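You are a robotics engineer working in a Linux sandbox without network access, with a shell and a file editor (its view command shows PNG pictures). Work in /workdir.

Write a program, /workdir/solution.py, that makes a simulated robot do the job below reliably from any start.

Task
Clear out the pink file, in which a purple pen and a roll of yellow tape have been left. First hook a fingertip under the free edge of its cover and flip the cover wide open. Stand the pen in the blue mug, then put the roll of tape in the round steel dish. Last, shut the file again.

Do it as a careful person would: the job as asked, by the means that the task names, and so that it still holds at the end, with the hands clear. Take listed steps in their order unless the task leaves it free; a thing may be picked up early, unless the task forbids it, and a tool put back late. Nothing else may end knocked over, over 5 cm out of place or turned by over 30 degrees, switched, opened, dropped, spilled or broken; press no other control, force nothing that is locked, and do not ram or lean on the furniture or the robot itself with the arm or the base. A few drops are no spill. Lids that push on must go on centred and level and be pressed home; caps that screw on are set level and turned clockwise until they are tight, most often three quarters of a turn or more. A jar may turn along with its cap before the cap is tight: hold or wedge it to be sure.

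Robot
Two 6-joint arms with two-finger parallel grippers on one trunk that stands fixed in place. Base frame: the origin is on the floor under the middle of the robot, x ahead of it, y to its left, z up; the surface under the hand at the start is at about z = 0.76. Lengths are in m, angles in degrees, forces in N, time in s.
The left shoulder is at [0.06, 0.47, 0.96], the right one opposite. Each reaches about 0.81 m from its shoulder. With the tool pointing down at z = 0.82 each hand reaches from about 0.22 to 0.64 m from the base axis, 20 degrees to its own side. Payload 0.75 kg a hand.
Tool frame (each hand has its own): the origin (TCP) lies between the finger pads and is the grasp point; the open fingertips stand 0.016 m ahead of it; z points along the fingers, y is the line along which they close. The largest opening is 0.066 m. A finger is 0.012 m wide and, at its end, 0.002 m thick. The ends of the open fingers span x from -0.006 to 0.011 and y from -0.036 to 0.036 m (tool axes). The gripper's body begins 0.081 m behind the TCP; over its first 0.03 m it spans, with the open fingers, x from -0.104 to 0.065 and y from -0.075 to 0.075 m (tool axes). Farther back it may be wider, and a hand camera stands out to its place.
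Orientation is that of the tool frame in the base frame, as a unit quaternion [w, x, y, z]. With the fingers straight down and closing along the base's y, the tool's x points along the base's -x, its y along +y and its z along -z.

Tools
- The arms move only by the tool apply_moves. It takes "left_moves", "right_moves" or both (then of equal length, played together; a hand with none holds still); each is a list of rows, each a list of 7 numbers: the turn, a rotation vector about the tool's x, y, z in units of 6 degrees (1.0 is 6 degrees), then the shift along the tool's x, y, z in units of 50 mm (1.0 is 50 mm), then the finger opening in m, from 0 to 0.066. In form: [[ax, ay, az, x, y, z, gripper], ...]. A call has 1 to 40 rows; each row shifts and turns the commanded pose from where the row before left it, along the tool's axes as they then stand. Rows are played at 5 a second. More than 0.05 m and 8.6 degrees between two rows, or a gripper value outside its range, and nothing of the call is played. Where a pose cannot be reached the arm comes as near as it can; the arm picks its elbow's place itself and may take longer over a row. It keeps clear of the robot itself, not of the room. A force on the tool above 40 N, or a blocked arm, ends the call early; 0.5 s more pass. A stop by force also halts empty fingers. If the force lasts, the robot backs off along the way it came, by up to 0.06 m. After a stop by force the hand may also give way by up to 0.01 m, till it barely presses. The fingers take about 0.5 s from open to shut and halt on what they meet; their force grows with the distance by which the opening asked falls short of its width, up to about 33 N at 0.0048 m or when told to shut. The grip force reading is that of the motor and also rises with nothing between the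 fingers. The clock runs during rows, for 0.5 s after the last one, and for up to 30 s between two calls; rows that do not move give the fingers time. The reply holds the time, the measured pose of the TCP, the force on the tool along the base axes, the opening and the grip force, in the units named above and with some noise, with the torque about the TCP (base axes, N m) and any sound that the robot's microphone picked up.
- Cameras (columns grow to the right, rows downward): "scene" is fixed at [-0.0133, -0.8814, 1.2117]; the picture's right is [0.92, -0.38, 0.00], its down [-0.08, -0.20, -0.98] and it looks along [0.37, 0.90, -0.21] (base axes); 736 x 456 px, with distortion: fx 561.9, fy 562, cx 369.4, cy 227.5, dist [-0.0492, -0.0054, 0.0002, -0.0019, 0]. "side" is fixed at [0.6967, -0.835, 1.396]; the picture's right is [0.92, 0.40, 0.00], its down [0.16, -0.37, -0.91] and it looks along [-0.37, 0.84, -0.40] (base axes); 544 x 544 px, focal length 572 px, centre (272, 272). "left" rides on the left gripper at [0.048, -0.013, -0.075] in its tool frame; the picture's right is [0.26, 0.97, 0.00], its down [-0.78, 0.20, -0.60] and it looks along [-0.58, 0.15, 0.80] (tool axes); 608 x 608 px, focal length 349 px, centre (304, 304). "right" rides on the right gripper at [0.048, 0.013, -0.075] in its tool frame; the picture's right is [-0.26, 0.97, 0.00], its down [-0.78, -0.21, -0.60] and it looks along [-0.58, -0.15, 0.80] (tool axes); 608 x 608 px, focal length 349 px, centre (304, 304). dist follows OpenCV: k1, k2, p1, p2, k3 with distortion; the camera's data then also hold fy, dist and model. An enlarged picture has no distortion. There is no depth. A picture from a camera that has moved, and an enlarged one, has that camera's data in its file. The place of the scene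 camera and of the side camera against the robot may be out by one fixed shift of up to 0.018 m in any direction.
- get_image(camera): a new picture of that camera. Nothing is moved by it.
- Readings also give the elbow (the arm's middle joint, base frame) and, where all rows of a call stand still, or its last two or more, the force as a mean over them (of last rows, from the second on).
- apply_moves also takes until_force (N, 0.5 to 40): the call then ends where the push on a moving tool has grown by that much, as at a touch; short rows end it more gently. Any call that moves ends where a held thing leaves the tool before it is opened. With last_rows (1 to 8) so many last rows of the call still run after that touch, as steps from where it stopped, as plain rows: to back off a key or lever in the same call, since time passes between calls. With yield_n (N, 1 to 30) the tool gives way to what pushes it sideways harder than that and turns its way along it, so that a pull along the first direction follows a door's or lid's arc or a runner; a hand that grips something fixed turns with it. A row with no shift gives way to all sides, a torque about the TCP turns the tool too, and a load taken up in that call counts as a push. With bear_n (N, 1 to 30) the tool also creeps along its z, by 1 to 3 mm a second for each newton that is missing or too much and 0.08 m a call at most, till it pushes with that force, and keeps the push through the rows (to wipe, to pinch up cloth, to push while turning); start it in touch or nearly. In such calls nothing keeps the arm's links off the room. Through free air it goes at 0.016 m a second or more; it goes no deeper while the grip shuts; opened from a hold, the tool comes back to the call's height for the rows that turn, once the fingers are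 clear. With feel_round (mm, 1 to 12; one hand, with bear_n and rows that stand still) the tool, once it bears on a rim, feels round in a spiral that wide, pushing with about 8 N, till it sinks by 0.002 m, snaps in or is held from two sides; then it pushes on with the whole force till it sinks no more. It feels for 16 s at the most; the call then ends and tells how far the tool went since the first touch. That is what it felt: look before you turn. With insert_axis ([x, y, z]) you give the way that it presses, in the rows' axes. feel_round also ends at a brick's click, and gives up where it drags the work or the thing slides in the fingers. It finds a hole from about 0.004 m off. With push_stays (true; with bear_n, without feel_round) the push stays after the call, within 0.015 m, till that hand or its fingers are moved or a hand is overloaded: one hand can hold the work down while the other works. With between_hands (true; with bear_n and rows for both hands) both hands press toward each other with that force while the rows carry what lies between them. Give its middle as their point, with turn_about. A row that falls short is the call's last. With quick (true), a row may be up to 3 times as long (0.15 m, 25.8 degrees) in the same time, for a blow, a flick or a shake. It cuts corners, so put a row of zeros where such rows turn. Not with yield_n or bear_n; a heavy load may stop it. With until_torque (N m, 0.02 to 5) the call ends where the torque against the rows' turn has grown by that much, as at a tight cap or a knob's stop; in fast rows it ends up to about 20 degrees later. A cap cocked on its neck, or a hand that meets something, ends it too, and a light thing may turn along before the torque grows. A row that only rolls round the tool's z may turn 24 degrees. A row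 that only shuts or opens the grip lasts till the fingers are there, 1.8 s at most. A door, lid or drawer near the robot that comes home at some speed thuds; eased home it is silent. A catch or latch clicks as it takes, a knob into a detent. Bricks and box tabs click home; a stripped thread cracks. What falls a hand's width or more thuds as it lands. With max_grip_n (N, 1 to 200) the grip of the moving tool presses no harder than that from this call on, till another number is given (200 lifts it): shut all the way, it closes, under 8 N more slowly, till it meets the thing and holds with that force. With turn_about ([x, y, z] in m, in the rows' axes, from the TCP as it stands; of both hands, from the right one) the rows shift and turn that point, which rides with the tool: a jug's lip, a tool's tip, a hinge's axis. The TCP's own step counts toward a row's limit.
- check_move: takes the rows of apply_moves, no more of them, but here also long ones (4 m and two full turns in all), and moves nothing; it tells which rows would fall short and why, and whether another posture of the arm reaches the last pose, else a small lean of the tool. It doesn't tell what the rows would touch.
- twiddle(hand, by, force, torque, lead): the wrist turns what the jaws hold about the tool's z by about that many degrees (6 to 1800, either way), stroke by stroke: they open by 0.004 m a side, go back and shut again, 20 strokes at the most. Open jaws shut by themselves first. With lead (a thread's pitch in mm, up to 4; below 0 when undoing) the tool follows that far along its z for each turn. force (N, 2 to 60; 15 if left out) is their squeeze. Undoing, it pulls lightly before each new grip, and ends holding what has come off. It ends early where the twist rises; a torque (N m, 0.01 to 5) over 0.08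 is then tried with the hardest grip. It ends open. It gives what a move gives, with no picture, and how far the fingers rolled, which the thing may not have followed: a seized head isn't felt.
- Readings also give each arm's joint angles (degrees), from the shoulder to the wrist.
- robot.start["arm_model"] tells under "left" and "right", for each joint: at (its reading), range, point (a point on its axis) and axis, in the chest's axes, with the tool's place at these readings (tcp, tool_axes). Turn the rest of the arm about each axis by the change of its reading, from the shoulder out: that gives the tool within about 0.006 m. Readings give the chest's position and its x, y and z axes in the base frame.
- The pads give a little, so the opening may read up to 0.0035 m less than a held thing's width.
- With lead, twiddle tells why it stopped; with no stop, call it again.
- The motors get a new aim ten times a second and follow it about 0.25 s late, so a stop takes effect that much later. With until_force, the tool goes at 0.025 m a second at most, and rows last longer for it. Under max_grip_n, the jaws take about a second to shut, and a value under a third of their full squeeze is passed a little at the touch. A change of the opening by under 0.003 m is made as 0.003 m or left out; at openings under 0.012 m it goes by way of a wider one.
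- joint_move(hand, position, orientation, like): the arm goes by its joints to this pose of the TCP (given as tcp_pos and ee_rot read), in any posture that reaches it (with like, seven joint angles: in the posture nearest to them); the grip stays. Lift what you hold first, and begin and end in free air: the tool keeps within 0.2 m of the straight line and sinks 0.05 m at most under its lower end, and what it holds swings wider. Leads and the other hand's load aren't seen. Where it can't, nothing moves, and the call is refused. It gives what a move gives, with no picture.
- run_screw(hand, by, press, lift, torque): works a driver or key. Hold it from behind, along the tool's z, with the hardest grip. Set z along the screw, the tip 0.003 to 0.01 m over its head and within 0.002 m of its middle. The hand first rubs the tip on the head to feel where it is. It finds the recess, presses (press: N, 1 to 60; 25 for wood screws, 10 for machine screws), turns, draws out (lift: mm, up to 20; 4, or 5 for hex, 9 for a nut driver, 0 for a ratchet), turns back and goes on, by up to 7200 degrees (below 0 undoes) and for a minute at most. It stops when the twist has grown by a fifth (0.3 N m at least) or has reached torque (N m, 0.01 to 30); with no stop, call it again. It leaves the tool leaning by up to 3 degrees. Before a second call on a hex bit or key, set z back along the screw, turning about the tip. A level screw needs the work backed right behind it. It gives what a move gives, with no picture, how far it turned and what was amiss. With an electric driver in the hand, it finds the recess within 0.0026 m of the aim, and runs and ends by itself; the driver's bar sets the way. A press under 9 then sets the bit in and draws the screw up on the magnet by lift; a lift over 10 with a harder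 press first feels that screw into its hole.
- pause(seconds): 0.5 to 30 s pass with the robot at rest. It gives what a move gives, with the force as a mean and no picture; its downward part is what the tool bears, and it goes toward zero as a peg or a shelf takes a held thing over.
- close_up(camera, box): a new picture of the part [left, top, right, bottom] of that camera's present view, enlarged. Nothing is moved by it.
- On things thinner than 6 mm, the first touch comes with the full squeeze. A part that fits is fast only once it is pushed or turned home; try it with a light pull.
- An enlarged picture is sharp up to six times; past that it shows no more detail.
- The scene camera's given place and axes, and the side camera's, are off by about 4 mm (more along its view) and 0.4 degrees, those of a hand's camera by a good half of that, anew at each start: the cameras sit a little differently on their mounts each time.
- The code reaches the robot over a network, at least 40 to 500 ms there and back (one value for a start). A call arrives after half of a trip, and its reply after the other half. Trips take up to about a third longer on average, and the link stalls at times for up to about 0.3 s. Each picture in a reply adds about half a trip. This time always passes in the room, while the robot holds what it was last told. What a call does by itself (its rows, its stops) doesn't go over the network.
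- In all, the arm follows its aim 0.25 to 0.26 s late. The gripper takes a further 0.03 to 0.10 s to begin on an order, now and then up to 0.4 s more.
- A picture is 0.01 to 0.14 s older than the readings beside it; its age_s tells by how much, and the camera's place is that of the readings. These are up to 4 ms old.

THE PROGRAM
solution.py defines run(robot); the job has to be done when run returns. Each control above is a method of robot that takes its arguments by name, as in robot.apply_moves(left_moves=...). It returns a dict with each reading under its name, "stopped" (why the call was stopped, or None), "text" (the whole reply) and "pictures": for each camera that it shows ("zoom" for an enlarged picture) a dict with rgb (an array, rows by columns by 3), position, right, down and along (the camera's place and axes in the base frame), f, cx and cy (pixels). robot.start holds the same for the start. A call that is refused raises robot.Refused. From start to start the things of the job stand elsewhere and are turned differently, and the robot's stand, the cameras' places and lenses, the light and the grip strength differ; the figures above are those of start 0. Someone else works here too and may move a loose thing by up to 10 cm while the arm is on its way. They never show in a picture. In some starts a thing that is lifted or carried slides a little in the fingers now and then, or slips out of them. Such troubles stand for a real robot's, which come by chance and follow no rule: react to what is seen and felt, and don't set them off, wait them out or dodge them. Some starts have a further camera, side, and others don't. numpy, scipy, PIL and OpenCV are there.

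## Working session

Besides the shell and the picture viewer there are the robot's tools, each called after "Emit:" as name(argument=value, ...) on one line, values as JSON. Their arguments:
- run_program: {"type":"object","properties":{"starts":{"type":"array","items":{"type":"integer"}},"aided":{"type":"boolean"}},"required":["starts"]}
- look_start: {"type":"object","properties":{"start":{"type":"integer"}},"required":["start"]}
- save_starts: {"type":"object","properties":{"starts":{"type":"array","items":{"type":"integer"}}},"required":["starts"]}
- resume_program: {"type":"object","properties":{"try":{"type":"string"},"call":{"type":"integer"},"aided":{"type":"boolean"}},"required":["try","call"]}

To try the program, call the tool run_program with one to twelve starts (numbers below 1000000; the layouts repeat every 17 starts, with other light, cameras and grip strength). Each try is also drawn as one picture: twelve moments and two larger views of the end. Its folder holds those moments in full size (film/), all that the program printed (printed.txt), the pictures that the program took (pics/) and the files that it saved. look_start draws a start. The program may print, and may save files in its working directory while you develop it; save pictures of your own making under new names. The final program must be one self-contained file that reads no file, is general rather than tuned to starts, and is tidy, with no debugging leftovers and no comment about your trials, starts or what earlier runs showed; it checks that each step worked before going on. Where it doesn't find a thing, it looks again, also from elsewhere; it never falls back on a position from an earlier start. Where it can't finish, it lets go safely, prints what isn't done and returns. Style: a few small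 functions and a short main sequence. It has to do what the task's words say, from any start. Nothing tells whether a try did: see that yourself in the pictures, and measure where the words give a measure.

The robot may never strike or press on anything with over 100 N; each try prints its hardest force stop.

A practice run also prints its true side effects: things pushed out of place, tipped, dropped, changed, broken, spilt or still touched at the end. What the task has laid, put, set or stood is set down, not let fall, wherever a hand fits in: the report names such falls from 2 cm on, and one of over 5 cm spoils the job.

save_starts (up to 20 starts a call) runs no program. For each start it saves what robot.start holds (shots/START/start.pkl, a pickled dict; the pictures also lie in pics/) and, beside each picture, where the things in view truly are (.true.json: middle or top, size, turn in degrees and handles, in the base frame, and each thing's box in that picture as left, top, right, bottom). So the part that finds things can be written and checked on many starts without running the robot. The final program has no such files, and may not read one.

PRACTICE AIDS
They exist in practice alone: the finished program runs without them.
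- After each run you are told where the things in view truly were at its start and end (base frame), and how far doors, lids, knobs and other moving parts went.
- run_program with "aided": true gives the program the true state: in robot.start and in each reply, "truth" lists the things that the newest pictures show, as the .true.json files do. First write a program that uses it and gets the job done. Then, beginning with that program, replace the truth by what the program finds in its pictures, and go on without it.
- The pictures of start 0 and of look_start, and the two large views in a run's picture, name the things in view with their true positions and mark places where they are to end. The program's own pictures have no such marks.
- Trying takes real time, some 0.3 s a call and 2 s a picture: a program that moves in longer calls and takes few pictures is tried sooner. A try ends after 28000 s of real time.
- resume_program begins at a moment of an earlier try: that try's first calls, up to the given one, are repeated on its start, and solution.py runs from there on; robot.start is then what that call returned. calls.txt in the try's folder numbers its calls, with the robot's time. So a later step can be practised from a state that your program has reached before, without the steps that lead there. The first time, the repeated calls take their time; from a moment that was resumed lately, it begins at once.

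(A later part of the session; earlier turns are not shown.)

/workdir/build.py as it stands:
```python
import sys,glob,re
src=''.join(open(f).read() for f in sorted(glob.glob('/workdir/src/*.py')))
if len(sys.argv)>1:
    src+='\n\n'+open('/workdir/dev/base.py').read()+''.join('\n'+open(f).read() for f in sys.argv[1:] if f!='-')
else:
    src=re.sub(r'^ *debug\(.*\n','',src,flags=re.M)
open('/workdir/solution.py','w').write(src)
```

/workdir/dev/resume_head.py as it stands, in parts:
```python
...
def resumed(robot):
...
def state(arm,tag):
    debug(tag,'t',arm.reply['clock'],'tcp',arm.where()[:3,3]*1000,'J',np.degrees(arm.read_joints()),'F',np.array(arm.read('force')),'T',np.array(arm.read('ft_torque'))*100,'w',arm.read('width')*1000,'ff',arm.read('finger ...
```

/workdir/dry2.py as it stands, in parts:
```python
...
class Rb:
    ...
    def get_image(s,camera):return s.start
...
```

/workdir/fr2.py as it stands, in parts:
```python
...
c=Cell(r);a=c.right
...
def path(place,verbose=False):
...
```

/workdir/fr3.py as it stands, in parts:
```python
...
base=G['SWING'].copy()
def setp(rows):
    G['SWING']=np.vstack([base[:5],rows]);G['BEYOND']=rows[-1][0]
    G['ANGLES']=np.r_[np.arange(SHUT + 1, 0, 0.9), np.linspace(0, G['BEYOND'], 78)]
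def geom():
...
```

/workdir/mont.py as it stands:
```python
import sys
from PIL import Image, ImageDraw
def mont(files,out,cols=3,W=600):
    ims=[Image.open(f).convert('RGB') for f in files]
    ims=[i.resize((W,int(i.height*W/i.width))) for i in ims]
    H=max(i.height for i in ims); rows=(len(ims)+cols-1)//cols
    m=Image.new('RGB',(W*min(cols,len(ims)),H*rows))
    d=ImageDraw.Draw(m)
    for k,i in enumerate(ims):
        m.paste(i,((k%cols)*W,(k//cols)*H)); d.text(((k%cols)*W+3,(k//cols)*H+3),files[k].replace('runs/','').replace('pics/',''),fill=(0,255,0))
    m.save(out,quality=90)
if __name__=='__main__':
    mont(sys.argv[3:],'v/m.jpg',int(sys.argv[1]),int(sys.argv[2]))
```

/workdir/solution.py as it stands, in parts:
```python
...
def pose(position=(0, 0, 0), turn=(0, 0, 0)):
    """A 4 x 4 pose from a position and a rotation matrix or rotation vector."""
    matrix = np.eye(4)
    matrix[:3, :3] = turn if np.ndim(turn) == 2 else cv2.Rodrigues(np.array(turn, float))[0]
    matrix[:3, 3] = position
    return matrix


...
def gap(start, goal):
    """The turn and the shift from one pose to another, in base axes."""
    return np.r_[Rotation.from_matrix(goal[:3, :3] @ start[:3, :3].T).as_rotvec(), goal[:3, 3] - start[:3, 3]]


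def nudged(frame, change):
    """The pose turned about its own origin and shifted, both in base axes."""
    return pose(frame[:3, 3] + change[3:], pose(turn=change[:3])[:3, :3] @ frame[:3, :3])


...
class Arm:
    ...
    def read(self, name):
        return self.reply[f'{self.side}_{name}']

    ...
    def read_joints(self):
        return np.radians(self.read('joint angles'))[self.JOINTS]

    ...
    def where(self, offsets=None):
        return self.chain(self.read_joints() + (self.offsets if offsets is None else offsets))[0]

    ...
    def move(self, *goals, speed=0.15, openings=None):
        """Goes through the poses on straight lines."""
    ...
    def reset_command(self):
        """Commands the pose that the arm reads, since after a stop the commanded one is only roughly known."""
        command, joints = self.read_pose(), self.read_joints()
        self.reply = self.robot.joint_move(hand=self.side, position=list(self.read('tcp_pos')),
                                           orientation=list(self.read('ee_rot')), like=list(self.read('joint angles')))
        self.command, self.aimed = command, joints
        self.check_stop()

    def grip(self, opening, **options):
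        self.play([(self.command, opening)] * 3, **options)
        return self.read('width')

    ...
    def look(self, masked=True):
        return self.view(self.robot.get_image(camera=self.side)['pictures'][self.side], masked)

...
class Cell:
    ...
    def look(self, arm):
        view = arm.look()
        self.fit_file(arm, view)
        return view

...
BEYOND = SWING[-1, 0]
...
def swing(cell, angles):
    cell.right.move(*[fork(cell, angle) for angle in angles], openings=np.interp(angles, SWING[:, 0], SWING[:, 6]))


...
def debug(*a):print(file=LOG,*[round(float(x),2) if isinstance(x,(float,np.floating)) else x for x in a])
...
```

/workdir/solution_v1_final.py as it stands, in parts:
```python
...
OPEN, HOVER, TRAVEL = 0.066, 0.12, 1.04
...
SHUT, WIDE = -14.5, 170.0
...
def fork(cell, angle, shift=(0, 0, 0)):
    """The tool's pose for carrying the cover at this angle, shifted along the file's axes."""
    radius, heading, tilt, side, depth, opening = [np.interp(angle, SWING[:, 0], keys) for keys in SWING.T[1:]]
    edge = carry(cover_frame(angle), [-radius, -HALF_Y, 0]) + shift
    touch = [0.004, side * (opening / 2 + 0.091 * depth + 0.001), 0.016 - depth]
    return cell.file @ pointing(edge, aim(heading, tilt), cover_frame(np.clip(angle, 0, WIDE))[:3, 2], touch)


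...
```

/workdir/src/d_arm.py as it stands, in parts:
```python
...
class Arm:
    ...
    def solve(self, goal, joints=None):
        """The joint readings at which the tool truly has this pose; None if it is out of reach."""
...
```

```bash
cd /workdir && cat > fr4.py <<'E'
from fr3 import *
V0=(95,0.11,76,73,0,0.042,0.036)
C={'V':[V0,(115,0.1,72,72,1,0.042,0.036),(WIDE,0.05,57,72,1,0.034,0.05),(190,0.05,57,72,1,0.034,OPEN)],
'W':[V0,(120,0.1,72,72,1,0.04,0.036),(WIDE,0.05,57,72,1,0.034,0.05),(190,0.048,55,72,1,0.034,OPEN)],
'X':[V0,(125,0.095,70,72,1,0.04,0.038),(WIDE,0.052,58,72,1,0.034,0.05),(190,0.05,56,72,1,0.034,OPEN)]}
for k,rows in C.items():
    setp(rows);print('==',k);geom()
    c.place=np.array([0.374,0.206,0]);j=a.solve(fork(c,190));o=[]
    for ang in np.arange(190,90,-5):
        j=a.solve(fork(c,ang),j);o.append(np.degrees(j))
    print(np.array(o).T[[1,2,4]])
    for p in [(0.374,0.206,0),(0.375,0.215,0.06),(0.37,0.21,-0.06),(0.37,-0.15,0)]:print(p,path(p))
E
python3 fr4.py
```

```text
== V
  ang | inner finger: clear, depth, min radius | outer finger: clear, depth, min radius
[[ 95.    6.7  44.8  88.3  21.4  36.   93.2]
 [105.   13.8  49.2  80.5  10.1  37.6  87.5]
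 [115.   20.8  54.9  71.8  -1.9  40.7  81. ]
 [125.   20.2  56.   62.7  -1.4  38.5  72.1]
 [135.   20.9  56.6  54.4  -1.2  36.6  62.8]
 [145.   23.2  56.5  46.2  -2.7  35.3  52.7]
 [155.   27.3  54.5  38.   -4.   33.8  42.2]
 [165.   33.   50.8  28.8  -4.8  32.1  31.1]
 [170.   36.3  48.3  23.7  -5.   31.2  25.4]
 [190.   33.9  53.8  23.8  12.1  31.2  22.4]]
[[57.6 57.3 56.9 56.5 56.  56.2 56.1 56.  55.7 55.3 54.7 54.1 53.3 52.4 51.3 50.2 49.5 48.8 48.1 47.5]
 [63.2 63.4 63.6 64.  64.4 63.3 62.4 61.7 61.2 60.9 60.9 61.1 61.5 62.2 63.  64.  65.1 66.1 66.9 67.7]
 [19.3 19.2 19.1 19.1 19.1 19.5 20.2 21.1 22.  23.2 24.3 25.6 26.8 28.1 29.4 30.6 31.9 33.2 34.4 35.6]]
(0.374, 0.206, 0) elbow min 61 J5 19 J6 -43..123 F 31.0 step 6.7 low(far) 47
(0.375, 0.215, 0.06) elbow min 49 J5 19 J6 -37..145 F 39.3 step 5.4 low(far) 47
(0.37, 0.21, -0.06) elbow min 68 J5 17 J6 -50..105 F 27.9 step 9.0 low(far) 47
(0.37, -0.15, 0) elbow min 108 J5 36 J6 -65..115 F 17.6 step 4.7 low(far) 47
== W
  ang | inner finger: clear, depth, min radius | outer finger: clear, depth, min radius
[[ 95.    6.7  44.8  88.3  21.4  36.   93.2]
 [105.   12.2  47.7  82.3  12.2  36.3  89. ]
 [115.   17.8  51.3  75.6   3.1  37.7  84.3]
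 [125.   20.5  54.1  66.9  -1.5  37.7  76.6]
 [135.   21.1  55.1  57.5  -1.2  35.9  66.3]
 [145.   23.3  55.5  48.1  -2.5  34.8  55.4]
 [155.   27.2  54.   39.1  -3.7  33.5  44. ]
 [165.   32.9  50.6  29.2  -4.8  32.   31.5]
 [170.   36.3  48.3  23.7  -5.   31.2  25.4]
 [190.   34.3  53.1  22.7  11.1  30.7  19.8]]
[[57.2 57.  56.7 56.4 56.  56.2 56.2 56.1 55.8 55.4 54.9 54.2 53.4 52.5 51.5 50.6 49.8 49.  48.2 47.5]
 [64.1 64.  64.1 64.2 64.4 63.2 62.2 61.4 60.8 60.4 60.2 60.3 60.6 61.2 61.9 63.2 64.4 65.6 66.7 67.7]
 [18.2 18.4 18.5 18.8 19.1 19.6 20.4 21.5 22.6 23.9 25.3 26.7 28.2 29.7 31.1 32.1 33.  33.9 34.7 35.6]]
(0.374, 0.206, 0) elbow min 60 J5 18 J6 -43..124 F 31.3 step 6.7 low(far) 47
(0.375, 0.215, 0.06) elbow min 48 J5 17 J6 -37..145 F 40.3 step 5.4 low(far) 47
(0.37, 0.21, -0.06) elbow min 67 J5 17 J6 -50..106 F 28.1 step 9.0 low(far) 47
(0.37, -0.15, 0) elbow min 107 J5 36 J6 -65..115 F 17.9 step 4.7 low(far) 47
== X
  ang | inner finger: clear, depth, min radius | outer finger: clear, depth, min radius
[[ 95.    6.7  44.8  88.3  21.4  36.   93.2]
 [105.   10.9  47.5  81.2  14.2  35.7  88.2]
 [115.   15.4  51.1  73.3   6.4  36.5  82.7]
 [125.   20.5  55.   66.9  -1.3  38.2  76.5]
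 [135.   21.2  55.8  57.9  -1.4  36.3  66.4]
 [145.   23.5  55.9  49.1  -2.4  35.1  56.3]
 [155.   27.5  54.3  40.3  -3.6  33.8  45.4]
 [165.   33.1  50.9  30.8  -4.4  32.2  34. ]
 [170.   36.4  48.6  25.4  -4.6  31.4  28.2]
 [190.   33.8  53.4  24.1  11.8  30.9  21.7]]
[[57.6 57.4 57.1 56.7 56.4 56.5 56.5 56.3 56.  55.6 55.  54.3 53.4 52.5 51.6 50.8 50.  49.1 48.3 47.5]
 [63.4 63.3 63.3 63.4 63.7 62.5 61.5 60.8 60.2 60.  59.9 60.1 60.5 61.2 62.4 63.5 64.6 65.6 66.7 67.7]
 [18.6 18.8 19.1 19.3 19.7 20.2 21.  21.9 22.9 24.1 25.3 26.5 27.8 29.  30.2 31.4 32.5 33.6 34.6 35.6]]
(0.374, 0.206, 0) elbow min 60 J5 19 J6 -43..126 F 31.5 step 6.7 low(far) 47
(0.375, 0.215, 0.06) elbow min 47 J5 18 J6 -37..148 F 40.7 step 5.4 low(far) 47
(0.37, 0.21, -0.06) elbow min 67 J5 17 J6 -50..109 F 28.2 step 9.0 low(far) 47
(0.37, -0.15, 0) elbow min 108 J5 36 J6 -65..116 F 17.8 step 4.7 low(far) 47
```

```bash
cd /workdir && cat > dev/r1.py <<'E'
BASE=SWING.copy()
V0=(95,0.11,76,73,0,0.042,0.036)
VAR={'now':BASE[5:].tolist(),
'A':[V0,(115,0.085,70,72,1,0.04,0.036),(135,0.065,63,72,1,0.037,0.042),(WIDE,0.05,58,72,1,0.034,0.05),(190,0.05,58,72,1,0.034,OPEN)],
'M':[V0,(115,0.09,70,72,1,0.04,0.036),(135,0.073,63,72,1,0.037,0.042),(WIDE,0.06,57,73,1,0.034,0.05),(188,0.06,57,73,1,0.034,OPEN)],
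'V':[V0,(115,0.1,72,72,1,0.042,0.036),(WIDE,0.05,57,72,1,0.034,0.05),(190,0.05,57,72,1,0.034,OPEN)],
'U':[V0,(115,0.1,72,72,1,0.042,0.036),(140,0.08,66,72,1,0.038,0.042),(WIDE,0.055,60,80,1,0.034,0.05),(190,0.05,58,80,1,0.034,OPEN)]}
def run(robot):
    global SWING,BEYOND
    cell,arm=resumed(robot)
    arm.mount=nudged(arm.mount,np.r_[0,0,0,0.0006,0.0016,-0.0021])
    cell.spread=np.diag(np.r_[0.002,0.002,0.01,np.radians([0.3]*12)]**2)
    for step,chunk in((2.5,99),(4,99),(2.5,3),(6,99),(2.5,99),(4,99),(2.5,3),(1.5,99)):
      for name in('V','A','U'):
        arm.move(fork(cell,BEYOND,[-0.02,-0.055,0.01]),speed=0.08)
        SWING=np.vstack([BASE[:5],VAR[name]]);BEYOND=SWING[-1,0]
        arm.move(fork(cell,BEYOND,[-0.04,-0.07,0.06]))
        arm.move(fork(cell,BEYOND,[-0.02,-0.055,0.01]))
        cell.look(arm)
        arm.move(fork(cell,BEYOND),speed=0.06)
        A=np.arange(BEYOND,112,-step)
        try:
            for k in range(0,len(A),chunk):swing(cell,A[k:k+chunk])
            state(arm,f'RES {name} {step} {chunk} OK')
            swing(cell,np.linspace(A[-1],BEYOND,30))
        except OutOfReach as e:debug('RES',name,e)
        except Failed as e:
            state(arm,f'RES {name} {step} {chunk} STOP {str(e)[26:45]}')
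            arm.grip(OPEN);arm.reset_command()
            arm.move(fork(cell,BEYOND),speed=0.03)
E
python3 build.py dev/resume_head.py dev/r1.py && python3 -m py_compile solution.py
```

```text
(no output)
```

Emit:
resume_program(try="026_start1010", call=122, aided=true)

```text
start 1010: the program ran to its end; ended at 640 s after 255 calls; force stops 23, the hardest at 40 N; side effects: none; picture: runs/033_start1010/film.png
truly, at the start (base frame, m): file cover middle [0.371, 0.2, 0.807], turned to -14.5 degrees (shut -15.0, open 170.0); mug blue top [0.345, 0.544, 0.767], turned -159.0 degrees; insulating tape middle [0.435, 0.105, 0.785], turned -90.0 degrees; parts dish top [0.355, -0.119, 0.774], turned -1.0 degrees; spiral notebook middle [0.31, -0.36, 0.765], turned 6.0 degrees; mug middle [0.328, 0.538, 0.807], turned -159.0 degrees; lever arch file middle [0.37, 0.2, 0.797], turned -180.0 degrees
truly, at the end (base frame, m): file cover middle [0.607, 0.225, 0.856], turned to 170.0 degrees (shut -15.0, open 170.0); pen middle [0.348, 0.536, 0.826], turned 81.0 degrees; mug blue top [0.345, 0.544, 0.767], turned -159.0 degrees; insulating tape middle [0.358, -0.12, 0.783], turned -61.0 degrees; parts dish top [0.355, -0.119, 0.774], turned -1.0 degrees; left monitor power button middle [0.726, 0.05, 0.894], slid to -0.0 (shut 0.0, open 0.002); lever arch file middle [0.378, 0.215, 0.797], turned -178.0 degrees; steel parts dish middle [0.355, -0.119, 0.781], turned -1.0 degrees; monitor middle [0.785, 0.314, 1.014], turned -91.0 degrees; mug middle [0.328, 0.538, 0.807], turned -159.0 degrees; polystyrene block middle [0.945, -0.01, 0.798], turned -90.0 degrees
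truly, parts that move: file cover turns from -15 (shut) to 170 (open) degrees: -14.5 at the start, -14.5 to 170 on the way, 170 at the end; left monitor power button slides from 0 (shut) to 2 (open) mm: -0 at the start, -0 to -0 on the way, -0 at the end
```

```bash
cd /workdir && grep -E "RES|sound" runs/033_start1010/log.txt | cut -c1-260
```

```text
RES V 2.5 99 STOP  stopped in row 24  t 205.3 tcp [541.   69.  871.5] J [ 42.7  55.8  62.1 103.7  24.5 111.7] F [-5.2 -6.3  2.3] T [ 9. -1. 27.] w 40.3 ff 1.0 [('file cover', 153.6), ('lever arch file', [0.375, 0.202, 0.797])]
RES A 2.5 99 OK t 225.5 tcp [510.4  74.3 905.8] J [ 43.6  50.   67.7 103.   29.1  84.1] F [ 16.1  16.  -10.8] T [ -6.   4. -34.] w 36.1 ff 0.2 [('file cover', 109.9), ('lever arch file', [0.377, 0.204, 0.797])]
RES U 2.5 99 STOP  stopped in row 24  t 243.2 tcp [537.8  74.2 852.9] J [ 43.2  58.3  59.9 100.9  24.9 116.9] F [-3.9 -3.9  1.4] T [12.  5. 27.] w 42.3 ff 0.7 [('file cover', 165.5), ('lever arch file', [0.374, 0.206, 0.797])]
RES V 4 99 STOP  stopped in row 17  t 260.0 tcp [535.   73.2 863.4] J [ 43.3  56.7  61.4 101.1  25.1 110.8] F [2.5 0.1 0.2] T [12.  6. 27.] w 42.0 ff 1.1 [('file cover', 155.4), ('lever arch file', [0.376, 0.208, 0.797])]
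RES A 4 99 STOP  stopped in row 14  t 276.9 tcp [531.9  76.1 852.9] J [ 45.5  56.8  64.  119.8  20.6 110.2] F [-2.8 -3.   0.7] T [ 7. -9. 26.] w 44.8 ff 0.2 [('file cover', 170.0), ('lever arch file', [0.376, 0.208, 0.797])]
RES U 4 99 STOP  stopped in row 16  t 292.0 tcp [538.1  75.4 852.2] J [ 43.3  58.9  59.3 100.9  25.4 115.9] F [-4.7 -5.9  2.4] T [ 4. -2. 24.] w 46.5 ff 0.2 [('file cover', 170.0), ('lever arch file', [0.377, 0.208, 0.797])]
RES V 2.5 3 STOP  stopped in row 3 ( t 315.3 tcp [537.   77.9 860.6] J [ 43.7  58.   59.4 100.6  24.5 114.1] F [-1.1 -4.   1. ] T [11.  0. 25.] w 42.0 ff 1.1 [('file cover', 157.5), ('lever arch file', [0.379, 0.21, 0.797])]
RES A 2.5 3 STOP  stopped in row 3 ( t 337.5 tcp [531.5  75.8 857.3] J [ 45.2  56.4  63.9 116.9  21.3 106. ] F [-1.6 -1.3 -0.8] T [ -5.   7. -21.] w 45.6 ff 1.2 [('file cover', 164.1), ('lever arch file', [0.377, 0.211, 0.797])]
RES U 2.5 3 STOP  stopped in row 3 ( t 359.7 tcp [535.4  78.6 850.2] J [ 43.6  59.3  58.2  97.   25.4 119.7] F [-6.5 -6.9  1.1] T [18. 13. 29.] w 40.0 ff 1.7 [('file cover', 168.9), ('lever arch file', [0.378, 0.21, 0.799])]
RES V 6 99 STOP  stopped in row 12  t 375.8 tcp [533.   77.8 852.2] J [ 43.7  58.6  59.2  97.4  25.3 115.2] F [-7.2 -7.8  1.7] T [14.  8. 23.] w 38.9 ff 1.7 [('file cover', 169.8), ('lever arch file', [0.378, 0.212, 0.8])]
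RES A 6 99 STOP  stopped in row 10  t 391.6 tcp [536.   78.8 852.2] J [ 45.3  58.1  61.6 116.5  20.7 113.6] F [-3.3 -5.5  0.3] T [12. -7. 28.] w 43.7 ff 0.2 [('file cover', 170.0), ('lever arch file', [0.378, 0.211, 0.797])]
RES U 6 99 STOP  stopped in row 12  t 406.0 tcp [536.3  79.2 845.9] J [ 43.5  60.2  57.4  97.3  25.6 117.1] F [ 3.   1.5 -1.6] T [ 8.  2. 20.] w 39.8 ff 0.9 [('file cover', 169.8), ('lever arch file', [0.378, 0.211, 0.797])]
RES V 2.5 99 STOP  stopped in row 25  t 424.6 tcp [535.   80.6 854.1] J [ 43.7  59.3  57.7  96.9  25.5 117.2] F [-3.5 -5.  -0.5] T [18. 19. 20.] w 47.6 ff 2.3 [('file cover', 169.3), ('lever arch file', [0.378, 0.213, 0.799])]
RES A 2.5 99 STOP  stopped in row 20  t 442.2 tcp [539.6  84.3 853.5] J [ 45.4  59.5  58.5 112.1  20.  118.4] F [-0.6 -0.4  0.9] T [  7. -11.  31.] w 43.4 ff 0.1 [('file cover', 170.0), ('lever arch file', [0.378, 0.213, 0.797])]
RES U 2.5 99 STOP  stopped in row 24  t 458.8 tcp [540.7  87.2 852.9] J [ 43.8  61.6  53.6  93.6  25.1 125. ] F [ 1.3  0.7 -0.7] T [19. 10. 23.] w 41.7 ff 2.3 [('file cover', 169.4), ('lever arch file', [0.378, 0.214, 0.799])]
RES V 4 99 STOP  stopped in row 17  t 475.3 tcp [539.2  85.9 854.7] J [ 43.9  60.9  54.6  93.8  25.  121.3] F [-0.2  0.5 -0.6] T [9. 4. 4.] w 41.7 ff 2.0 [('file cover', 170.0), ('lever arch file', [0.378, 0.214, 0.801])]
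RES A 4 99 STOP  stopped in row 14  t 491.5 tcp [538.9  84.6 852.4] J [ 45.5  59.6  58.5 111.4  19.9 119.3] F [-1.4 -3.1 -0.6] T [11. -7. 30.] w 44.2 ff 0.0 [('file cover', 170.0), ('lever arch file', [0.378, 0.214, 0.797])]
RES U 4 99 STOP  stopped in row 17  t 506.7 tcp [540.6  85.4 848.5] J [ 43.6  62.   53.4  91.9  25.7 122.8] F [-4.2 -4.5  2.6] T [-1.  3. 28.] w 42.0 ff 0.1 [('file cover', 170.0), ('lever arch file', [0.378, 0.214, 0.797])]
RES V 2.5 3 STOP  stopped in row 3 ( t 529.9 tcp [538.8  85.1 853.4] J [ 43.9  60.8  54.7  93.4  25.  121.4] F [-1.  -4.  -0.3] T [13. 12. 18.] w 42.0 ff 1.8 [('file cover', 170.0), ('lever arch file', [0.378, 0.215, 0.801])]
RES A 2.5 3 STOP  stopped in row 3 ( t 551.1 tcp [540.1  86.2 855. ] J [ 45.5  59.8  57.6 109.9  19.9 120.9] F [0.8 0.3 0.1] T [19.  6. 22.] w 45.1 ff 1.8 [('file cover', 169.9), ('lever arch file', [0.378, 0.215, 0.797])]
RES U 2.5 3 STOP  stopped in row 2 ( t 572.4 tcp [539.7  88.  850.4] J [ 44.   62.   53.2  92.9  25.1 125.7] F [-3.4 -5.7  1.2] T [18. 10. 30.] w 42.6 ff 2.2 [('file cover', 168.5), ('lever arch file', [0.378, 0.214, 0.798])]
RES V 1.5 99 STOP  stopped in row 39  t 593.2 tcp [538.8  85.6 855.1] J [ 43.9  60.8  54.6  93.9  25.  122.1] F [-4.5 -6.5  1.1] T [19.  6. 18.] w 42.0 ff 2.5 [('file cover', 169.9), ('lever arch file', [0.378, 0.216, 0.8])]
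RES A 1.5 99 STOP  stopped in row 32  t 613.1 tcp [539.7  85.  853.4] J [ 45.6  59.7  58.1 111.5  19.7 117.6] F [-0.2  1.2  0.2] T [-7. -6. -6.] w 44.2 ff 0.2 [('file cover', 170.0), ('lever arch file', [0.378, 0.215, 0.797])]
RES U 1.5 99 STOP  stopped in row 38  t 632.8 tcp [540.5  87.6 853.3] J [ 44.   61.7  53.3  92.8  24.9 125. ] F [ 0.8 -1.4  0.2] T [19.  9. 25.] w 41.7 ff 1.9 [('file cover', 169.5), ('lever arch file', [0.378, 0.216, 0.8])]
```

```bash
cd /workdir && grep -nE " (475|474|476)\.[0-9] s" runs/033_start1010/calls.txt; head -3 runs/033_start1010/calls.txt; cat > dev/r1.py <<'E'
def run(robot):
    debug(robot.start['text'])
    debug([t for t in robot.start.get('truth',[]) if 'monitor' in t['name'] or 'file' in t['name']])
    robot.close_up(camera='side',box=[450,300,544,400])
    robot.close_up(camera='side',box=[320,290,470,440])
    robot.get_image(camera='right')
E
python3 build.py dev/r1.py
```

```text
283:283 475.3 s apply_moves
284:284 476.6 s apply_moves
1 0.1 s get_image
2 3.0 s apply_moves
3 3.1 s get_image
```

Emit:
resume_program(try="033_start1010", call=283, aided=true)

```text
start 1010: the program ran to its end; ended at 476 s after 3 calls; force stops 15, the hardest at 40 N; side effects: pink file cover is still touched; picture: runs/034_start1010/film.png
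truly, at the start (base frame, m): file cover middle [0.371, 0.2, 0.807], turned to -14.5 degrees (shut -15.0, open 170.0); mug blue top [0.345, 0.544, 0.767], turned -159.0 degrees; insulating tape middle [0.435, 0.105, 0.785], turned -90.0 degrees; parts dish top [0.355, -0.119, 0.774], turned -1.0 degrees; spiral notebook middle [0.31, -0.36, 0.765], turned 6.0 degrees; mug middle [0.328, 0.538, 0.807], turned -159.0 degrees; lever arch file middle [0.37, 0.2, 0.797], turned -180.0 degrees
truly, at the end (base frame, m): file cover middle [0.607, 0.225, 0.859], turned to 170.0 degrees (shut -15.0, open 170.0); pen middle [0.348, 0.536, 0.826], turned 81.0 degrees; mug blue top [0.345, 0.544, 0.767], turned -159.0 degrees; insulating tape middle [0.358, -0.12, 0.783], turned -61.0 degrees; parts dish top [0.355, -0.119, 0.774], turned -1.0 degrees; left monitor power button middle [0.726, 0.05, 0.894], slid to -0.0 (shut 0.0, open 0.002); lever arch file middle [0.378, 0.214, 0.801], turned -178.0 degrees; steel parts dish middle [0.355, -0.119, 0.781], turned -1.0 degrees; mug middle [0.328, 0.538, 0.807], turned -159.0 degrees; monitor middle [0.785, 0.314, 1.014], turned -91.0 degrees; polystyrene block middle [0.945, -0.01, 0.798], turned -90.0 degrees
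truly, parts that move: file cover turns from -15 (shut) to 170 (open) degrees: -14.5 at the start, -14.5 to 170 on the way, 170 at the end; left monitor power button slides from 0 (shut) to 2 (open) mm: -0 at the start, -0 to -0 on the way, -0 at the end
```

```bash
cd /workdir && tail -2 runs/034_start1010/log.txt | cut -c1-1200; python3 - <<'E'
import glob
from mont import mont
fs=sorted(glob.glob('runs/034_start1010/pics/*.png'))[-3:]
print(fs);mont(fs,'v/m.jpg',3,600)
E
```

```text
stopped in row 17 (right hand): the force on the tool passed its limit at 40 N (the readings are from after the stop); the commanded pose is now the measured one
[{'name': 'file cover', 'centre': [0.607, 0.225, 0.859], 'handles': [[0.723, 0.229, 0.879]], 'moves': 'turns', 'axis': [-0.04, 1.0, -0.02], 'pivot': [0.492, 0.22, 0.839], 'now': 170.0, 'shut_open': [-15.0, 170.0]}, {'name': 'left monitor power button', 'centre': [0.726, 0.05, 0.894], 'handles': [[0.723, 0.05, 0.894]], 'moves': 'slides', 'axis': [1.0, -0.01, 0.0], 'now': -0.0, 'shut_open': [0.0, 0.002]}, {'name': 'lever arch file', 'centre': [0.378, 0.214, 0.801], 'size': [0.23, 0.32, 0.075], 'yaw': -178.0, 'tilt': 1, 'foot_top_z': [0.76, 0.841]}, {'name': 'monitor', 'centre': [0.785, 0.314, 1.014], 'size': [0.616, 0.2, 0.476], 'yaw': -91.0, 'tilt': 0, 'foot_top_z': [0.776, 1.252]}]
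['runs/034_start1010/pics/326_zoom.png', 'runs/034_start1010/pics/327_zoom.png', 'runs/034_start1010/pics/328_right.png']
```

View /workdir/v/m.jpg

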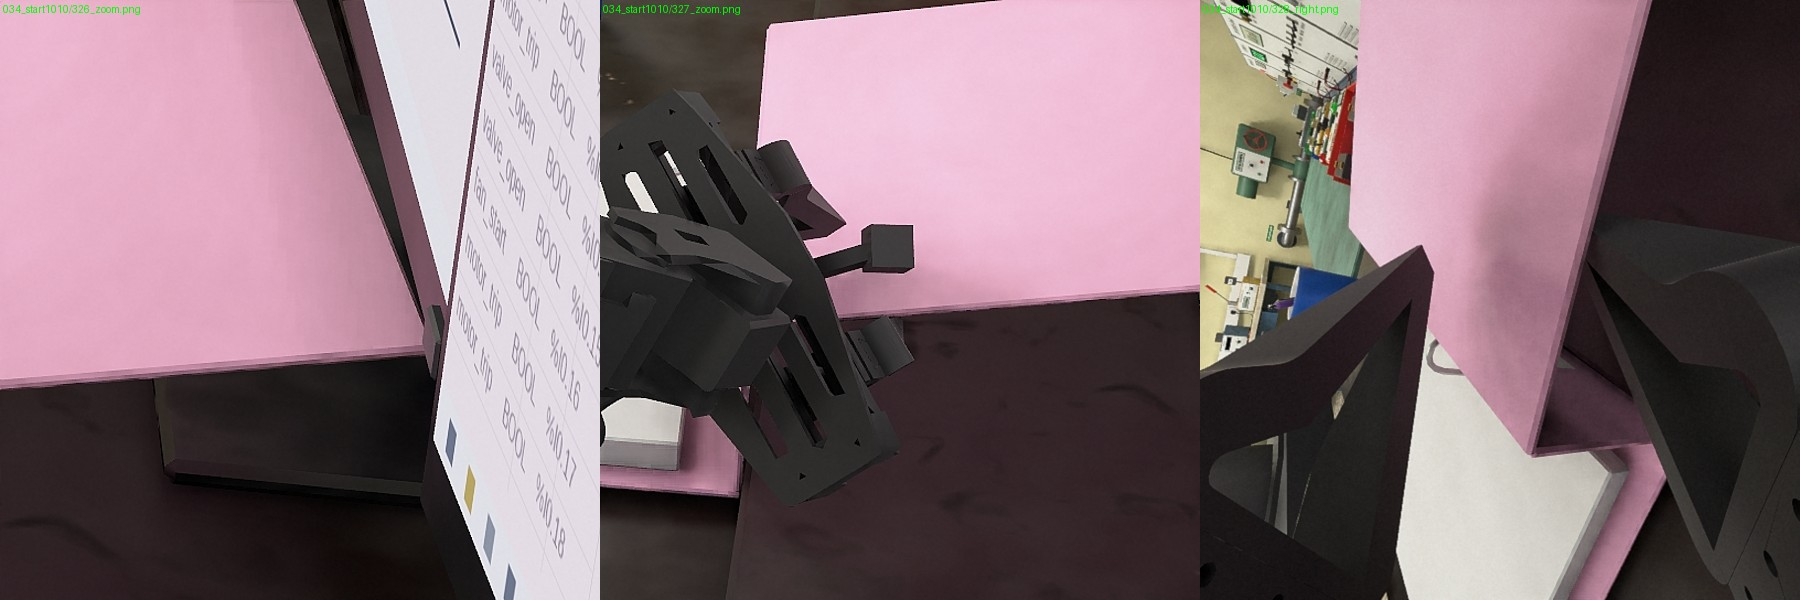

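```bash
cd /workdir && cat > fr4.py <<'E'
from fr3 import *
V0=(95,0.11,76,73,0,0.042,0.036)
C={'now':base[5:].tolist(),
'P':[V0,(115,0.095,71,72,1,0.04,0.036),(138,0.087,65,72,1,0.037,0.042),(WIDE,0.062,62,73,1,0.035,0.05),(187,0.06,60,73,1,0.035,OPEN)],
'Q':[V0,(115,0.1,72,72,1,0.042,0.036),(135,0.095,67,72,1,0.038,0.04),(152,0.075,65,73,1,0.036,0.045),(WIDE,0.066,64,74,1,0.035,0.05),(186,0.063,62,74,1,0.035,OPEN)],
'R':[V0,(115,0.1,72,72,1,0.042,0.036),(135,0.092,66,72,1,0.038,0.04),(WIDE,0.063,63,74,1,0.035,0.05),(186,0.06,61,74,1,0.035,OPEN)]}
for k,rows in C.items():
    setp(rows);print('==',k)
    for y in(0.206,0.153):
        c.place=np.array([0.374,y,0]);j=a.solve(fork(c,185));o=[]
        for ang in np.arange(185,90,-5):
            j=a.solve(fork(c,ang),j);o.append(np.degrees(j))
        print(np.vstack([np.arange(185,90,-5),np.array(o).T[[1,2]]]))
    for p in [(0.374,0.206,0),(0.375,0.215,0.06),(0.37,0.21,-0.06),(0.37,-0.15,0)]:print(p,path(p))
E
python3 fr4.py
```

```text
== now
[[185.  180.  175.  170.  165.  160.  155.  150.  145.  140.  135.  130.  125.  120.  115.  110.  105.  100.   95. ]
 [ 63.1  62.6  62.1  61.4  60.9  60.3  59.5  58.7  57.7  56.6  55.5  54.2  53.   51.6  50.2  49.5  48.8  48.1  47.5]
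 [ 53.2  53.4  53.9  54.5  54.3  54.3  54.6  55.   55.8  56.7  57.9  59.2  60.7  62.3  64.   65.1  66.1  66.9  67.7]]
[[185.  180.  175.  170.  165.  160.  155.  150.  145.  140.  135.  130.  125.  120.  115.  110.  105.  100.   95. ]
 [ 56.1  55.6  55.1  54.5  53.9  53.2  52.5  51.6  50.7  49.6  48.5  47.4  46.2  44.9  43.6  43.   42.4  41.8  41.2]
 [ 68.   68.1  68.5  68.9  68.8  68.8  69.1  69.5  70.1  70.9  71.8  73.   74.2  75.6  77.1  77.9  78.6  79.3  79.9]]
(0.374, 0.206, 0) elbow min 53 J5 21 J6 -43..145 F 35.7 step 6.7 low(far) 45
(0.375, 0.215, 0.06) fail at 185.0 [ 39.2  33.7  85.5 106.5  35.7 141.4]
(0.37, 0.21, -0.06) elbow min 62 J5 17 J6 -50..132 F 30.4 step 9.0 low(far) 45
(0.37, -0.15, 0) elbow min 102 J5 36 J6 -65..122 F 18.9 step 4.6 low(far) 45
== P
[[185.  180.  175.  170.  165.  160.  155.  150.  145.  140.  135.  130.  125.  120.  115.  110.  105.  100.   95. ]
 [ 59.5  59.2  58.9  58.5  58.2  57.8  57.3  56.6  55.8  54.8  53.8  52.8  51.8  50.8  49.8  49.2  48.6  48.   47.5]
 [ 59.4  59.3  59.4  59.6  58.9  58.6  58.5  58.6  59.   59.6  60.6  61.8  63.   64.4  65.8  66.4  66.9  67.3  67.7]]
[[185.  180.  175.  170.  165.  160.  155.  150.  145.  140.  135.  130.  125.  120.  115.  110.  105.  100.   95. ]
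 [ 52.8  52.5  52.2  51.8  51.5  51.   50.4  49.7  48.9  47.9  47.   46.1  45.1  44.2  43.3  42.8  42.3  41.8  41.2]
 [ 73.6  73.5  73.4  73.5  73.   72.7  72.6  72.7  73.   73.6  74.3  75.3  76.3  77.5  78.6  79.   79.3  79.6  79.9]]
(0.374, 0.206, 0) elbow min 58 J5 21 J6 -43..137 F 32.4 step 6.7 low(far) 47
(0.375, 0.215, 0.06) elbow min 45 J5 22 J6 -37..157 F 42.8 step 5.4 low(far) 47
(0.37, 0.21, -0.06) elbow min 66 J5 17 J6 -50..121 F 28.7 step 9.0 low(far) 47
(0.37, -0.15, 0) elbow min 107 J5 36 J6 -65..119 F 17.9 step 4.6 low(far) 47
== Q
[[185.  180.  175.  170.  165.  160.  155.  150.  145.  140.  135.  130.  125.  120.  115.  110.  105.  100.   95. ]
 [ 60.3  60.1  59.8  59.5  58.9  58.3  57.6  56.9  56.3  55.5  54.6  53.5  52.4  51.3  50.2  49.5  48.8  48.1  47.5]
 [ 58.4  58.1  57.9  57.9  57.9  58.   58.4  58.4  58.   57.9  58.1  59.5  60.9  62.4  64.   65.1  66.1  66.9  67.7]]
[[185.  180.  175.  170.  165.  160.  155.  150.  145.  140.  135.  130.  125.  120.  115.  110.  105.  100.   95. ]
 [ 53.6  53.4  53.1  52.8  52.2  51.5  50.7  50.   49.4  48.5  47.5  46.6  45.6  44.6  43.6  43.   42.4  41.8  41.2]
 [ 72.5  72.2  72.1  72.   72.   72.1  72.4  72.5  72.1  72.1  72.2  73.3  74.5  75.8  77.1  77.9  78.6  79.3  79.9]]
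(0.374, 0.206, 0) elbow min 58 J5 21 J6 -43..139 F 32.7 step 6.7 low(far) 46
(0.375, 0.215, 0.06) elbow min 44 J5 25 J6 -37..158 F 44.0 step 5.4 low(far) 46
(0.37, 0.21, -0.06) elbow min 65 J5 17 J6 -50..124 F 28.8 step 9.0 low(far) 46
(0.37, -0.15, 0) elbow min 106 J5 36 J6 -65..120 F 18.2 step 4.6 low(far) 46
== R
[[185.  180.  175.  170.  165.  160.  155.  150.  145.  140.  135.  130.  125.  120.  115.  110.  105.  100.   95. ]
 [ 59.6  59.5  59.2  58.9  58.6  58.3  57.8  57.1  56.3  55.3  54.2  53.3  52.3  51.3  50.2  49.5  48.8  48.1  47.5]
 [ 59.7  59.4  59.3  59.3  58.6  58.   57.8  57.8  58.   58.5  59.3  60.3  61.4  62.7  64.   65.1  66.1  66.9  67.7]]
[[185.  180.  175.  170.  165.  160.  155.  150.  145.  140.  135.  130.  125.  120.  115.  110.  105.  100.   95. ]
 [ 53.   52.8  52.6  52.2  51.9  51.5  50.9  50.1  49.3  48.3  47.3  46.4  45.5  44.6  43.6  43.   42.4  41.8  41.2]
 [ 73.7  73.5  73.3  73.3  72.6  72.2  72.   72.   72.2  72.6  73.3  74.1  75.   76.   77.1  77.9  78.6  79.3  79.9]]
(0.374, 0.206, 0) elbow min 58 J5 21 J6 -43..136 F 32.8 step 6.7 low(far) 47
(0.375, 0.215, 0.06) elbow min 44 J5 24 J6 -37..155 F 44.1 step 5.4 low(far) 47
(0.37, 0.21, -0.06) elbow min 65 J5 17 J6 -50..121 F 28.9 step 9.0 low(far) 47
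(0.37, -0.15, 0) elbow min 106 J5 36 J6 -65..119 F 18.1 step 4.6 low(far) 47
```

```bash
cd /workdir && cat > dev/r1.py <<'E'
BASE=SWING.copy()
V0=(95,0.11,76,73,0,0.042,0.036)
VAR={
'P':[V0,(115,0.095,71,72,1,0.04,0.036),(138,0.087,65,72,1,0.037,0.042),(WIDE,0.062,62,73,1,0.035,0.05),(187,0.06,60,73,1,0.035,OPEN)],
'Q':[V0,(115,0.1,72,72,1,0.042,0.036),(135,0.096,67,72,1,0.038,0.04),(152,0.077,65,73,1,0.036,0.045),(WIDE,0.066,64,74,1,0.035,0.05),(186,0.063,62,74,1,0.035,OPEN)],
'L':[V0,(115,0.1,72,72,1,0.042,0.036),(135,0.105,66,72,1,0.036,0.04),(152,0.086,63,73,1,0.033,0.045),(WIDE,0.076,61,74,1,0.032,0.05),(184,0.074,59,74,1,0.032,OPEN)]}
def run(robot):
    global SWING,BEYOND
    cell,arm=resumed(robot)
    arm.mount=nudged(arm.mount,np.r_[0,0,0,0.0006,0.0016,-0.0021])
    cell.spread=np.diag(np.r_[0.002,0.002,0.01,np.radians([0.3]*12)]**2)
    for step,chunk in((2.5,99),(4,99),(6,99),(1.5,99)):
      for name in VAR:
        arm.move(fork(cell,BEYOND,[-0.02,-0.055,0.01]),speed=0.08)
        SWING=np.vstack([BASE[:5],VAR[name]]);BEYOND=SWING[-1,0]
        arm.move(fork(cell,BEYOND,[-0.04,-0.07,0.06]))
        arm.move(fork(cell,BEYOND,[-0.02,-0.055,0.01]))
        cell.look(arm)
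        A=np.arange(BEYOND,112,-step)
        try:
            arm.move(fork(cell,BEYOND),speed=0.06)
            for k in range(0,len(A),chunk):swing(cell,A[k:k+chunk])
            state(arm,f'RES {name} {step} {chunk} OK')
            swing(cell,np.linspace(A[-1],BEYOND,30))
        except OutOfReach as e:debug('RES',name,e)
        except Failed as e:
            state(arm,f'RES {name} {step} {chunk} STOP {str(e)[26:45]}')
            arm.grip(OPEN);arm.reset_command()
            arm.move(fork(cell,BEYOND),speed=0.03)
E
python3 build.py dev/resume_head.py dev/r1.py && python3 -m py_compile solution.py
```

```text
(no output)
```

Emit:
resume_program(try="026_start1010", call=122, aided=true)

```text
start 1010: the program ran to its end; ended at 381 s after 107 calls; force stops 10, the hardest at 40 N; side effects: none; picture: runs/035_start1010/film.png
truly, at the start (base frame, m): file cover middle [0.371, 0.2, 0.807], turned to -14.5 degrees (shut -15.0, open 170.0); mug blue top [0.345, 0.544, 0.767], turned -159.0 degrees; insulating tape middle [0.435, 0.105, 0.785], turned -90.0 degrees; parts dish top [0.355, -0.119, 0.774], turned -1.0 degrees; spiral notebook middle [0.31, -0.36, 0.765], turned 6.0 degrees; mug middle [0.328, 0.538, 0.807], turned -159.0 degrees; lever arch file middle [0.37, 0.2, 0.797], turned -180.0 degrees
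truly, at the end (base frame, m): file cover middle [0.603, 0.205, 0.856], turned to 170.0 degrees (shut -15.0, open 170.0); pen middle [0.348, 0.536, 0.826], turned 81.0 degrees; mug blue top [0.345, 0.544, 0.767], turned -159.0 degrees; insulating tape middle [0.358, -0.12, 0.783], turned -61.0 degrees; parts dish top [0.355, -0.119, 0.774], turned -1.0 degrees; left monitor power button middle [0.725, 0.05, 0.894], slid to -0.0 (shut 0.0, open 0.002); lever arch file middle [0.374, 0.205, 0.797], turned -180.0 degrees; steel parts dish middle [0.355, -0.119, 0.781], turned -1.0 degrees; monitor middle [0.785, 0.314, 1.014], turned -91.0 degrees; mug middle [0.328, 0.538, 0.807], turned -159.0 degrees; polystyrene block middle [0.945, -0.01, 0.798], turned -90.0 degrees
truly, parts that move: file cover turns from -15 (shut) to 170 (open) degrees: -14.5 at the start, -14.5 to 170 on the way, 170 at the end; left monitor power button slides from 0 (shut) to 2 (open) mm: -0 at the start, -0 to -0 on the way, -0 at the end
```

```bash
cd /workdir && grep -E "RES|sound" $(ls -d runs/*_start1010 | tail -1)/log.txt | cut -c1-260
```

```text
RES P 2.5 99 STOP  stopped in row 18  t 204.1 tcp [550.6  69.1 862.2] J [ 42.4  58.1  59.6 105.2  23.6 125. ] F [-5.4 -4.3  2.5] T [-22.  -7. -30.] w 44.0 ff 1.3 [('file cover', 167.7), ('lever arch file', [0.373, 0.201, 0.797])]
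RES Q 2.5 99 STOP  stopped in row 22  t 220.1 tcp [546.   71.6 860. ] J [ 42.2  58.5  58.3  98.   25.5 118.8] F [ 2.6  0.  -0.7] T [ 9.  1. 26.] w 40.3 ff 0.5 [('file cover', 161.9), ('lever arch file', [0.373, 0.201, 0.797])]
RES L 2.5 99 OK t 239.1 tcp [522.4  72.9 919.9] J [42.3 50.5 63.8 94.9 30.3 94. ] F [ 16.7  13.9 -10.3] T [ -7.  -2. -36.] w 37.0 ff 0.6 [('file cover', 115.3), ('lever arch file', [0.375, 0.202, 0.797])]
RES P 4 99 STOP  stopped in row 13  t 254.4 tcp [547.5  75.8 859.5] J [ 43.1  59.   58.1 104.1  23.1 125.1] F [ 4.4  2.6 -2.3] T [15.  1. 25.] w 45.4 ff 1.1 [('file cover', 166.7), ('lever arch file', [0.375, 0.203, 0.797])]
RES Q 4 99 STOP  stopped in row 11  t 268.5 tcp [550.8  75.7 859.4] J [ 42.4  60.1  56.8 104.6  25.4 131. ] F [1.  1.1 0.4] T [ -1.   0. -13.] w 45.1 ff 1.4 [('file cover', 169.8), ('lever arch file', [0.375, 0.203, 0.797])]
RES L 4 99 STOP  stopped in row 11  t 281.6 tcp [560.8  74.3 862.4] J [ 42.2  60.7  54.8 102.9  23.5 134.2] F [-0.9 -2.1  1.9] T [ 5.  1. 12.] w 45.9 ff 0.9 [('file cover', 169.5), ('lever arch file', [0.375, 0.203, 0.797])]
RES P 6 99 STOP  stopped in row 10  t 294.5 tcp [548.6  76.6 853.4] J [ 42.8  60.2  56.4  99.6  23.7 127.8] F [-6.3 -6.5  1.4] T [ 4.  1. 30.] w 44.8 ff 0.0 [('file cover', 170.0), ('lever arch file', [0.375, 0.203, 0.797])]
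RES Q 6 99 STOP  stopped in row 8 ( t 307.8 tcp [553.1  77.2 858.6] J [ 42.2  60.9  55.2 101.9  25.4 133.4] F [-1.7  0.4  0.3] T [-16.  -2. -31.] w 43.4 ff 1.5 [('file cover', 169.5), ('lever arch file', [0.375, 0.203, 0.797])]
RES L 6 99 STOP  stopped in row 8 ( t 320.2 tcp [561.   75.8 862.2] J [ 42.2  61.1  54.1 101.8  23.5 134.8] F [-4.1 -2.6  1.4] T [-13.  -7. -18.] w 46.2 ff 1.3 [('file cover', 169.6), ('lever arch file', [0.375, 0.203, 0.797])]
RES P 1.5 99 STOP  stopped in row 29  t 336.9 tcp [551.3  77.2 861.8] J [ 42.8  59.7  56.2 100.5  23.4 129.4] F [-2.7 -3.5  0.4] T [ 7. -7. 24.] w 45.6 ff 0.7 [('file cover', 165.5), ('lever arch file', [0.375, 0.203, 0.797])]
RES Q 1.5 99 OK t 359.0 tcp [521.3  76.5 919.3] J [42.3 51.3 62.3 93.4 31.3 93.8] F [ 16.5  14.7 -10.1] T [  2.   3. -33.] w 35.3 ff 0.1 [('file cover', 112.7), ('lever arch file', [0.377, 0.204, 0.797])]
RES L 1.5 99 STOP  stopped in row 22  t 376.1 tcp [563.1  74.7 864. ] J [ 42.3  60.8  54.2 102.4  22.9 135.6] F [-0.5 -3.   0.2] T [ 4. -1. 27.] w 47.6 ff 0.9 [('file cover', 168.8), ('lever arch file', [0.374, 0.205, 0.797])]
```

```bash
cd /workdir && cat > dev/r1.py <<'E'
BASE=SWING.copy()
V0=(95,0.11,76,73,0,0.042,0.036)
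VAR={
'P':[V0,(115,0.095,71,72,1,0.04,0.036),(138,0.087,65,72,1,0.037,0.042),(WIDE,0.062,62,73,1,0.035,0.05),(187,0.06,60,73,1,0.035,OPEN)],
'M':[V0,(115,0.09,70,72,1,0.04,0.036),(135,0.073,63,72,1,0.037,0.042),(WIDE,0.06,57,73,1,0.034,0.05),(188,0.06,57,73,1,0.034,OPEN)]}
def run(robot):
    global SWING,BEYOND
    cell,arm=resumed(robot)
    arm.mount=nudged(arm.mount,np.r_[0,0,0,0.0006,0.0016,-0.0021])
    cell.spread=np.diag(np.r_[0.002,0.002,0.01,np.radians([0.3]*12)]**2)
    for name,free in(('P',1),('P',0),('M',0)):
        arm.move(fork(cell,BEYOND,[-0.02,-0.065,0.01]),speed=0.08)
        SWING=np.vstack([BASE[:5],VAR[name]]);BEYOND=SWING[-1,0]
        arm.move(fork(cell,BEYOND,[-0.04,-0.07,0.06]))
        cell.look(arm)
        off=np.array([0,0,0.0]);keepplace=cell.place.copy()
        if free:
            sh=arm.points[0][:2];R=pose(turn=[0,0,-0.16])[:2,:2];cell.place=np.r_[sh+R@(cell.place[:2]-sh),cell.place[2]-0.16]
        arm.move(fork(cell,BEYOND,[-0.02,-0.055,0.01]))
        arm.move(fork(cell,BEYOND),speed=0.06)
        A=np.arange(BEYOND,124,-2.0)
        debug('RES',name,'free' if free else 'cover')
        for k in range(len(A)):
            try:swing(cell,A[k:k+1])
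            except Failed as e:
                debug('RES STOP',A[k]);arm.grip(OPEN);arm.reset_command();break
            tr={t['name']:t for t in arm.reply.get('truth',[])}
            cj=arm.solve(arm.command,arm.read_joints()-arm.offsets)+arm.offsets
            F=np.array(arm.read('force'))
            debug('RES',A[k],'J23',np.degrees(arm.read_joints()[1:3]),'err',np.degrees(cj-arm.read_joints()),'F',F,np.linalg.norm(F),'T',np.round(np.array(arm.read('ft_torque'))*100),'off',gap(fork(cell,A[k]),arm.where())[3:]*1000,tr.get('file cover',{}).get('now'),tr.get('lever arch file',{}).get('centre'))
        swing(cell,np.linspace(A[k],BEYOND,26))
        arm.move(fork(cell,BEYOND,[-0.02,-0.055,0.01]),speed=0.08)
        cell.place=keepplace
E
python3 build.py dev/resume_head.py dev/r1.py && python3 -m py_compile solution.py
```

```text
(no output)
```

Emit:
resume_program(try="026_start1010", call=122, aided=true)

```text
start 1010: the program ran to its end; ended at 315 s after 119 calls; force stops 0; side effects: none; picture: runs/036_start1010/film.png
truly, at the start (base frame, m): file cover middle [0.371, 0.2, 0.807], turned to -14.5 degrees (shut -15.0, open 170.0); mug blue top [0.345, 0.544, 0.767], turned -159.0 degrees; insulating tape middle [0.435, 0.105, 0.785], turned -90.0 degrees; parts dish top [0.355, -0.119, 0.774], turned -1.0 degrees; spiral notebook middle [0.31, -0.36, 0.765], turned 6.0 degrees; mug middle [0.328, 0.538, 0.807], turned -159.0 degrees; lever arch file middle [0.37, 0.2, 0.797], turned -180.0 degrees
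truly, at the end (base frame, m): file cover middle [0.601, 0.201, 0.856], turned to 170.0 degrees (shut -15.0, open 170.0); pen middle [0.348, 0.536, 0.826], turned 81.0 degrees; mug blue top [0.345, 0.544, 0.767], turned -159.0 degrees; insulating tape middle [0.358, -0.12, 0.783], turned -61.0 degrees; parts dish top [0.355, -0.119, 0.774], turned -1.0 degrees; left monitor power button middle [0.725, 0.05, 0.894], slid to -0.0 (shut 0.0, open 0.002); steel parts dish middle [0.355, -0.119, 0.781], turned -1.0 degrees; lever arch file middle [0.372, 0.203, 0.797], turned 179.0 degrees; mug middle [0.328, 0.538, 0.807], turned -159.0 degrees; monitor middle [0.785, 0.314, 1.014], turned -91.0 degrees; spiral notebook middle [0.575, -0.395, 0.781], turned -157.0 degrees; polystyrene block middle [0.945, -0.01, 0.798], turned -90.0 degrees; monitor middle [0.785, -0.317, 1.014], turned -87.0 degrees; spiral notebook middle [0.31, -0.36, 0.765], turned 6.0 degrees
truly, parts that move: file cover turns from -15 (shut) to 170 (open) degrees: -14.5 at the start, -14.5 to 170 on the way, 170 at the end; left monitor power button slides from 0 (shut) to 2 (open) mm: -0 at the start, -0 to -0 on the way, -0 at the end
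```

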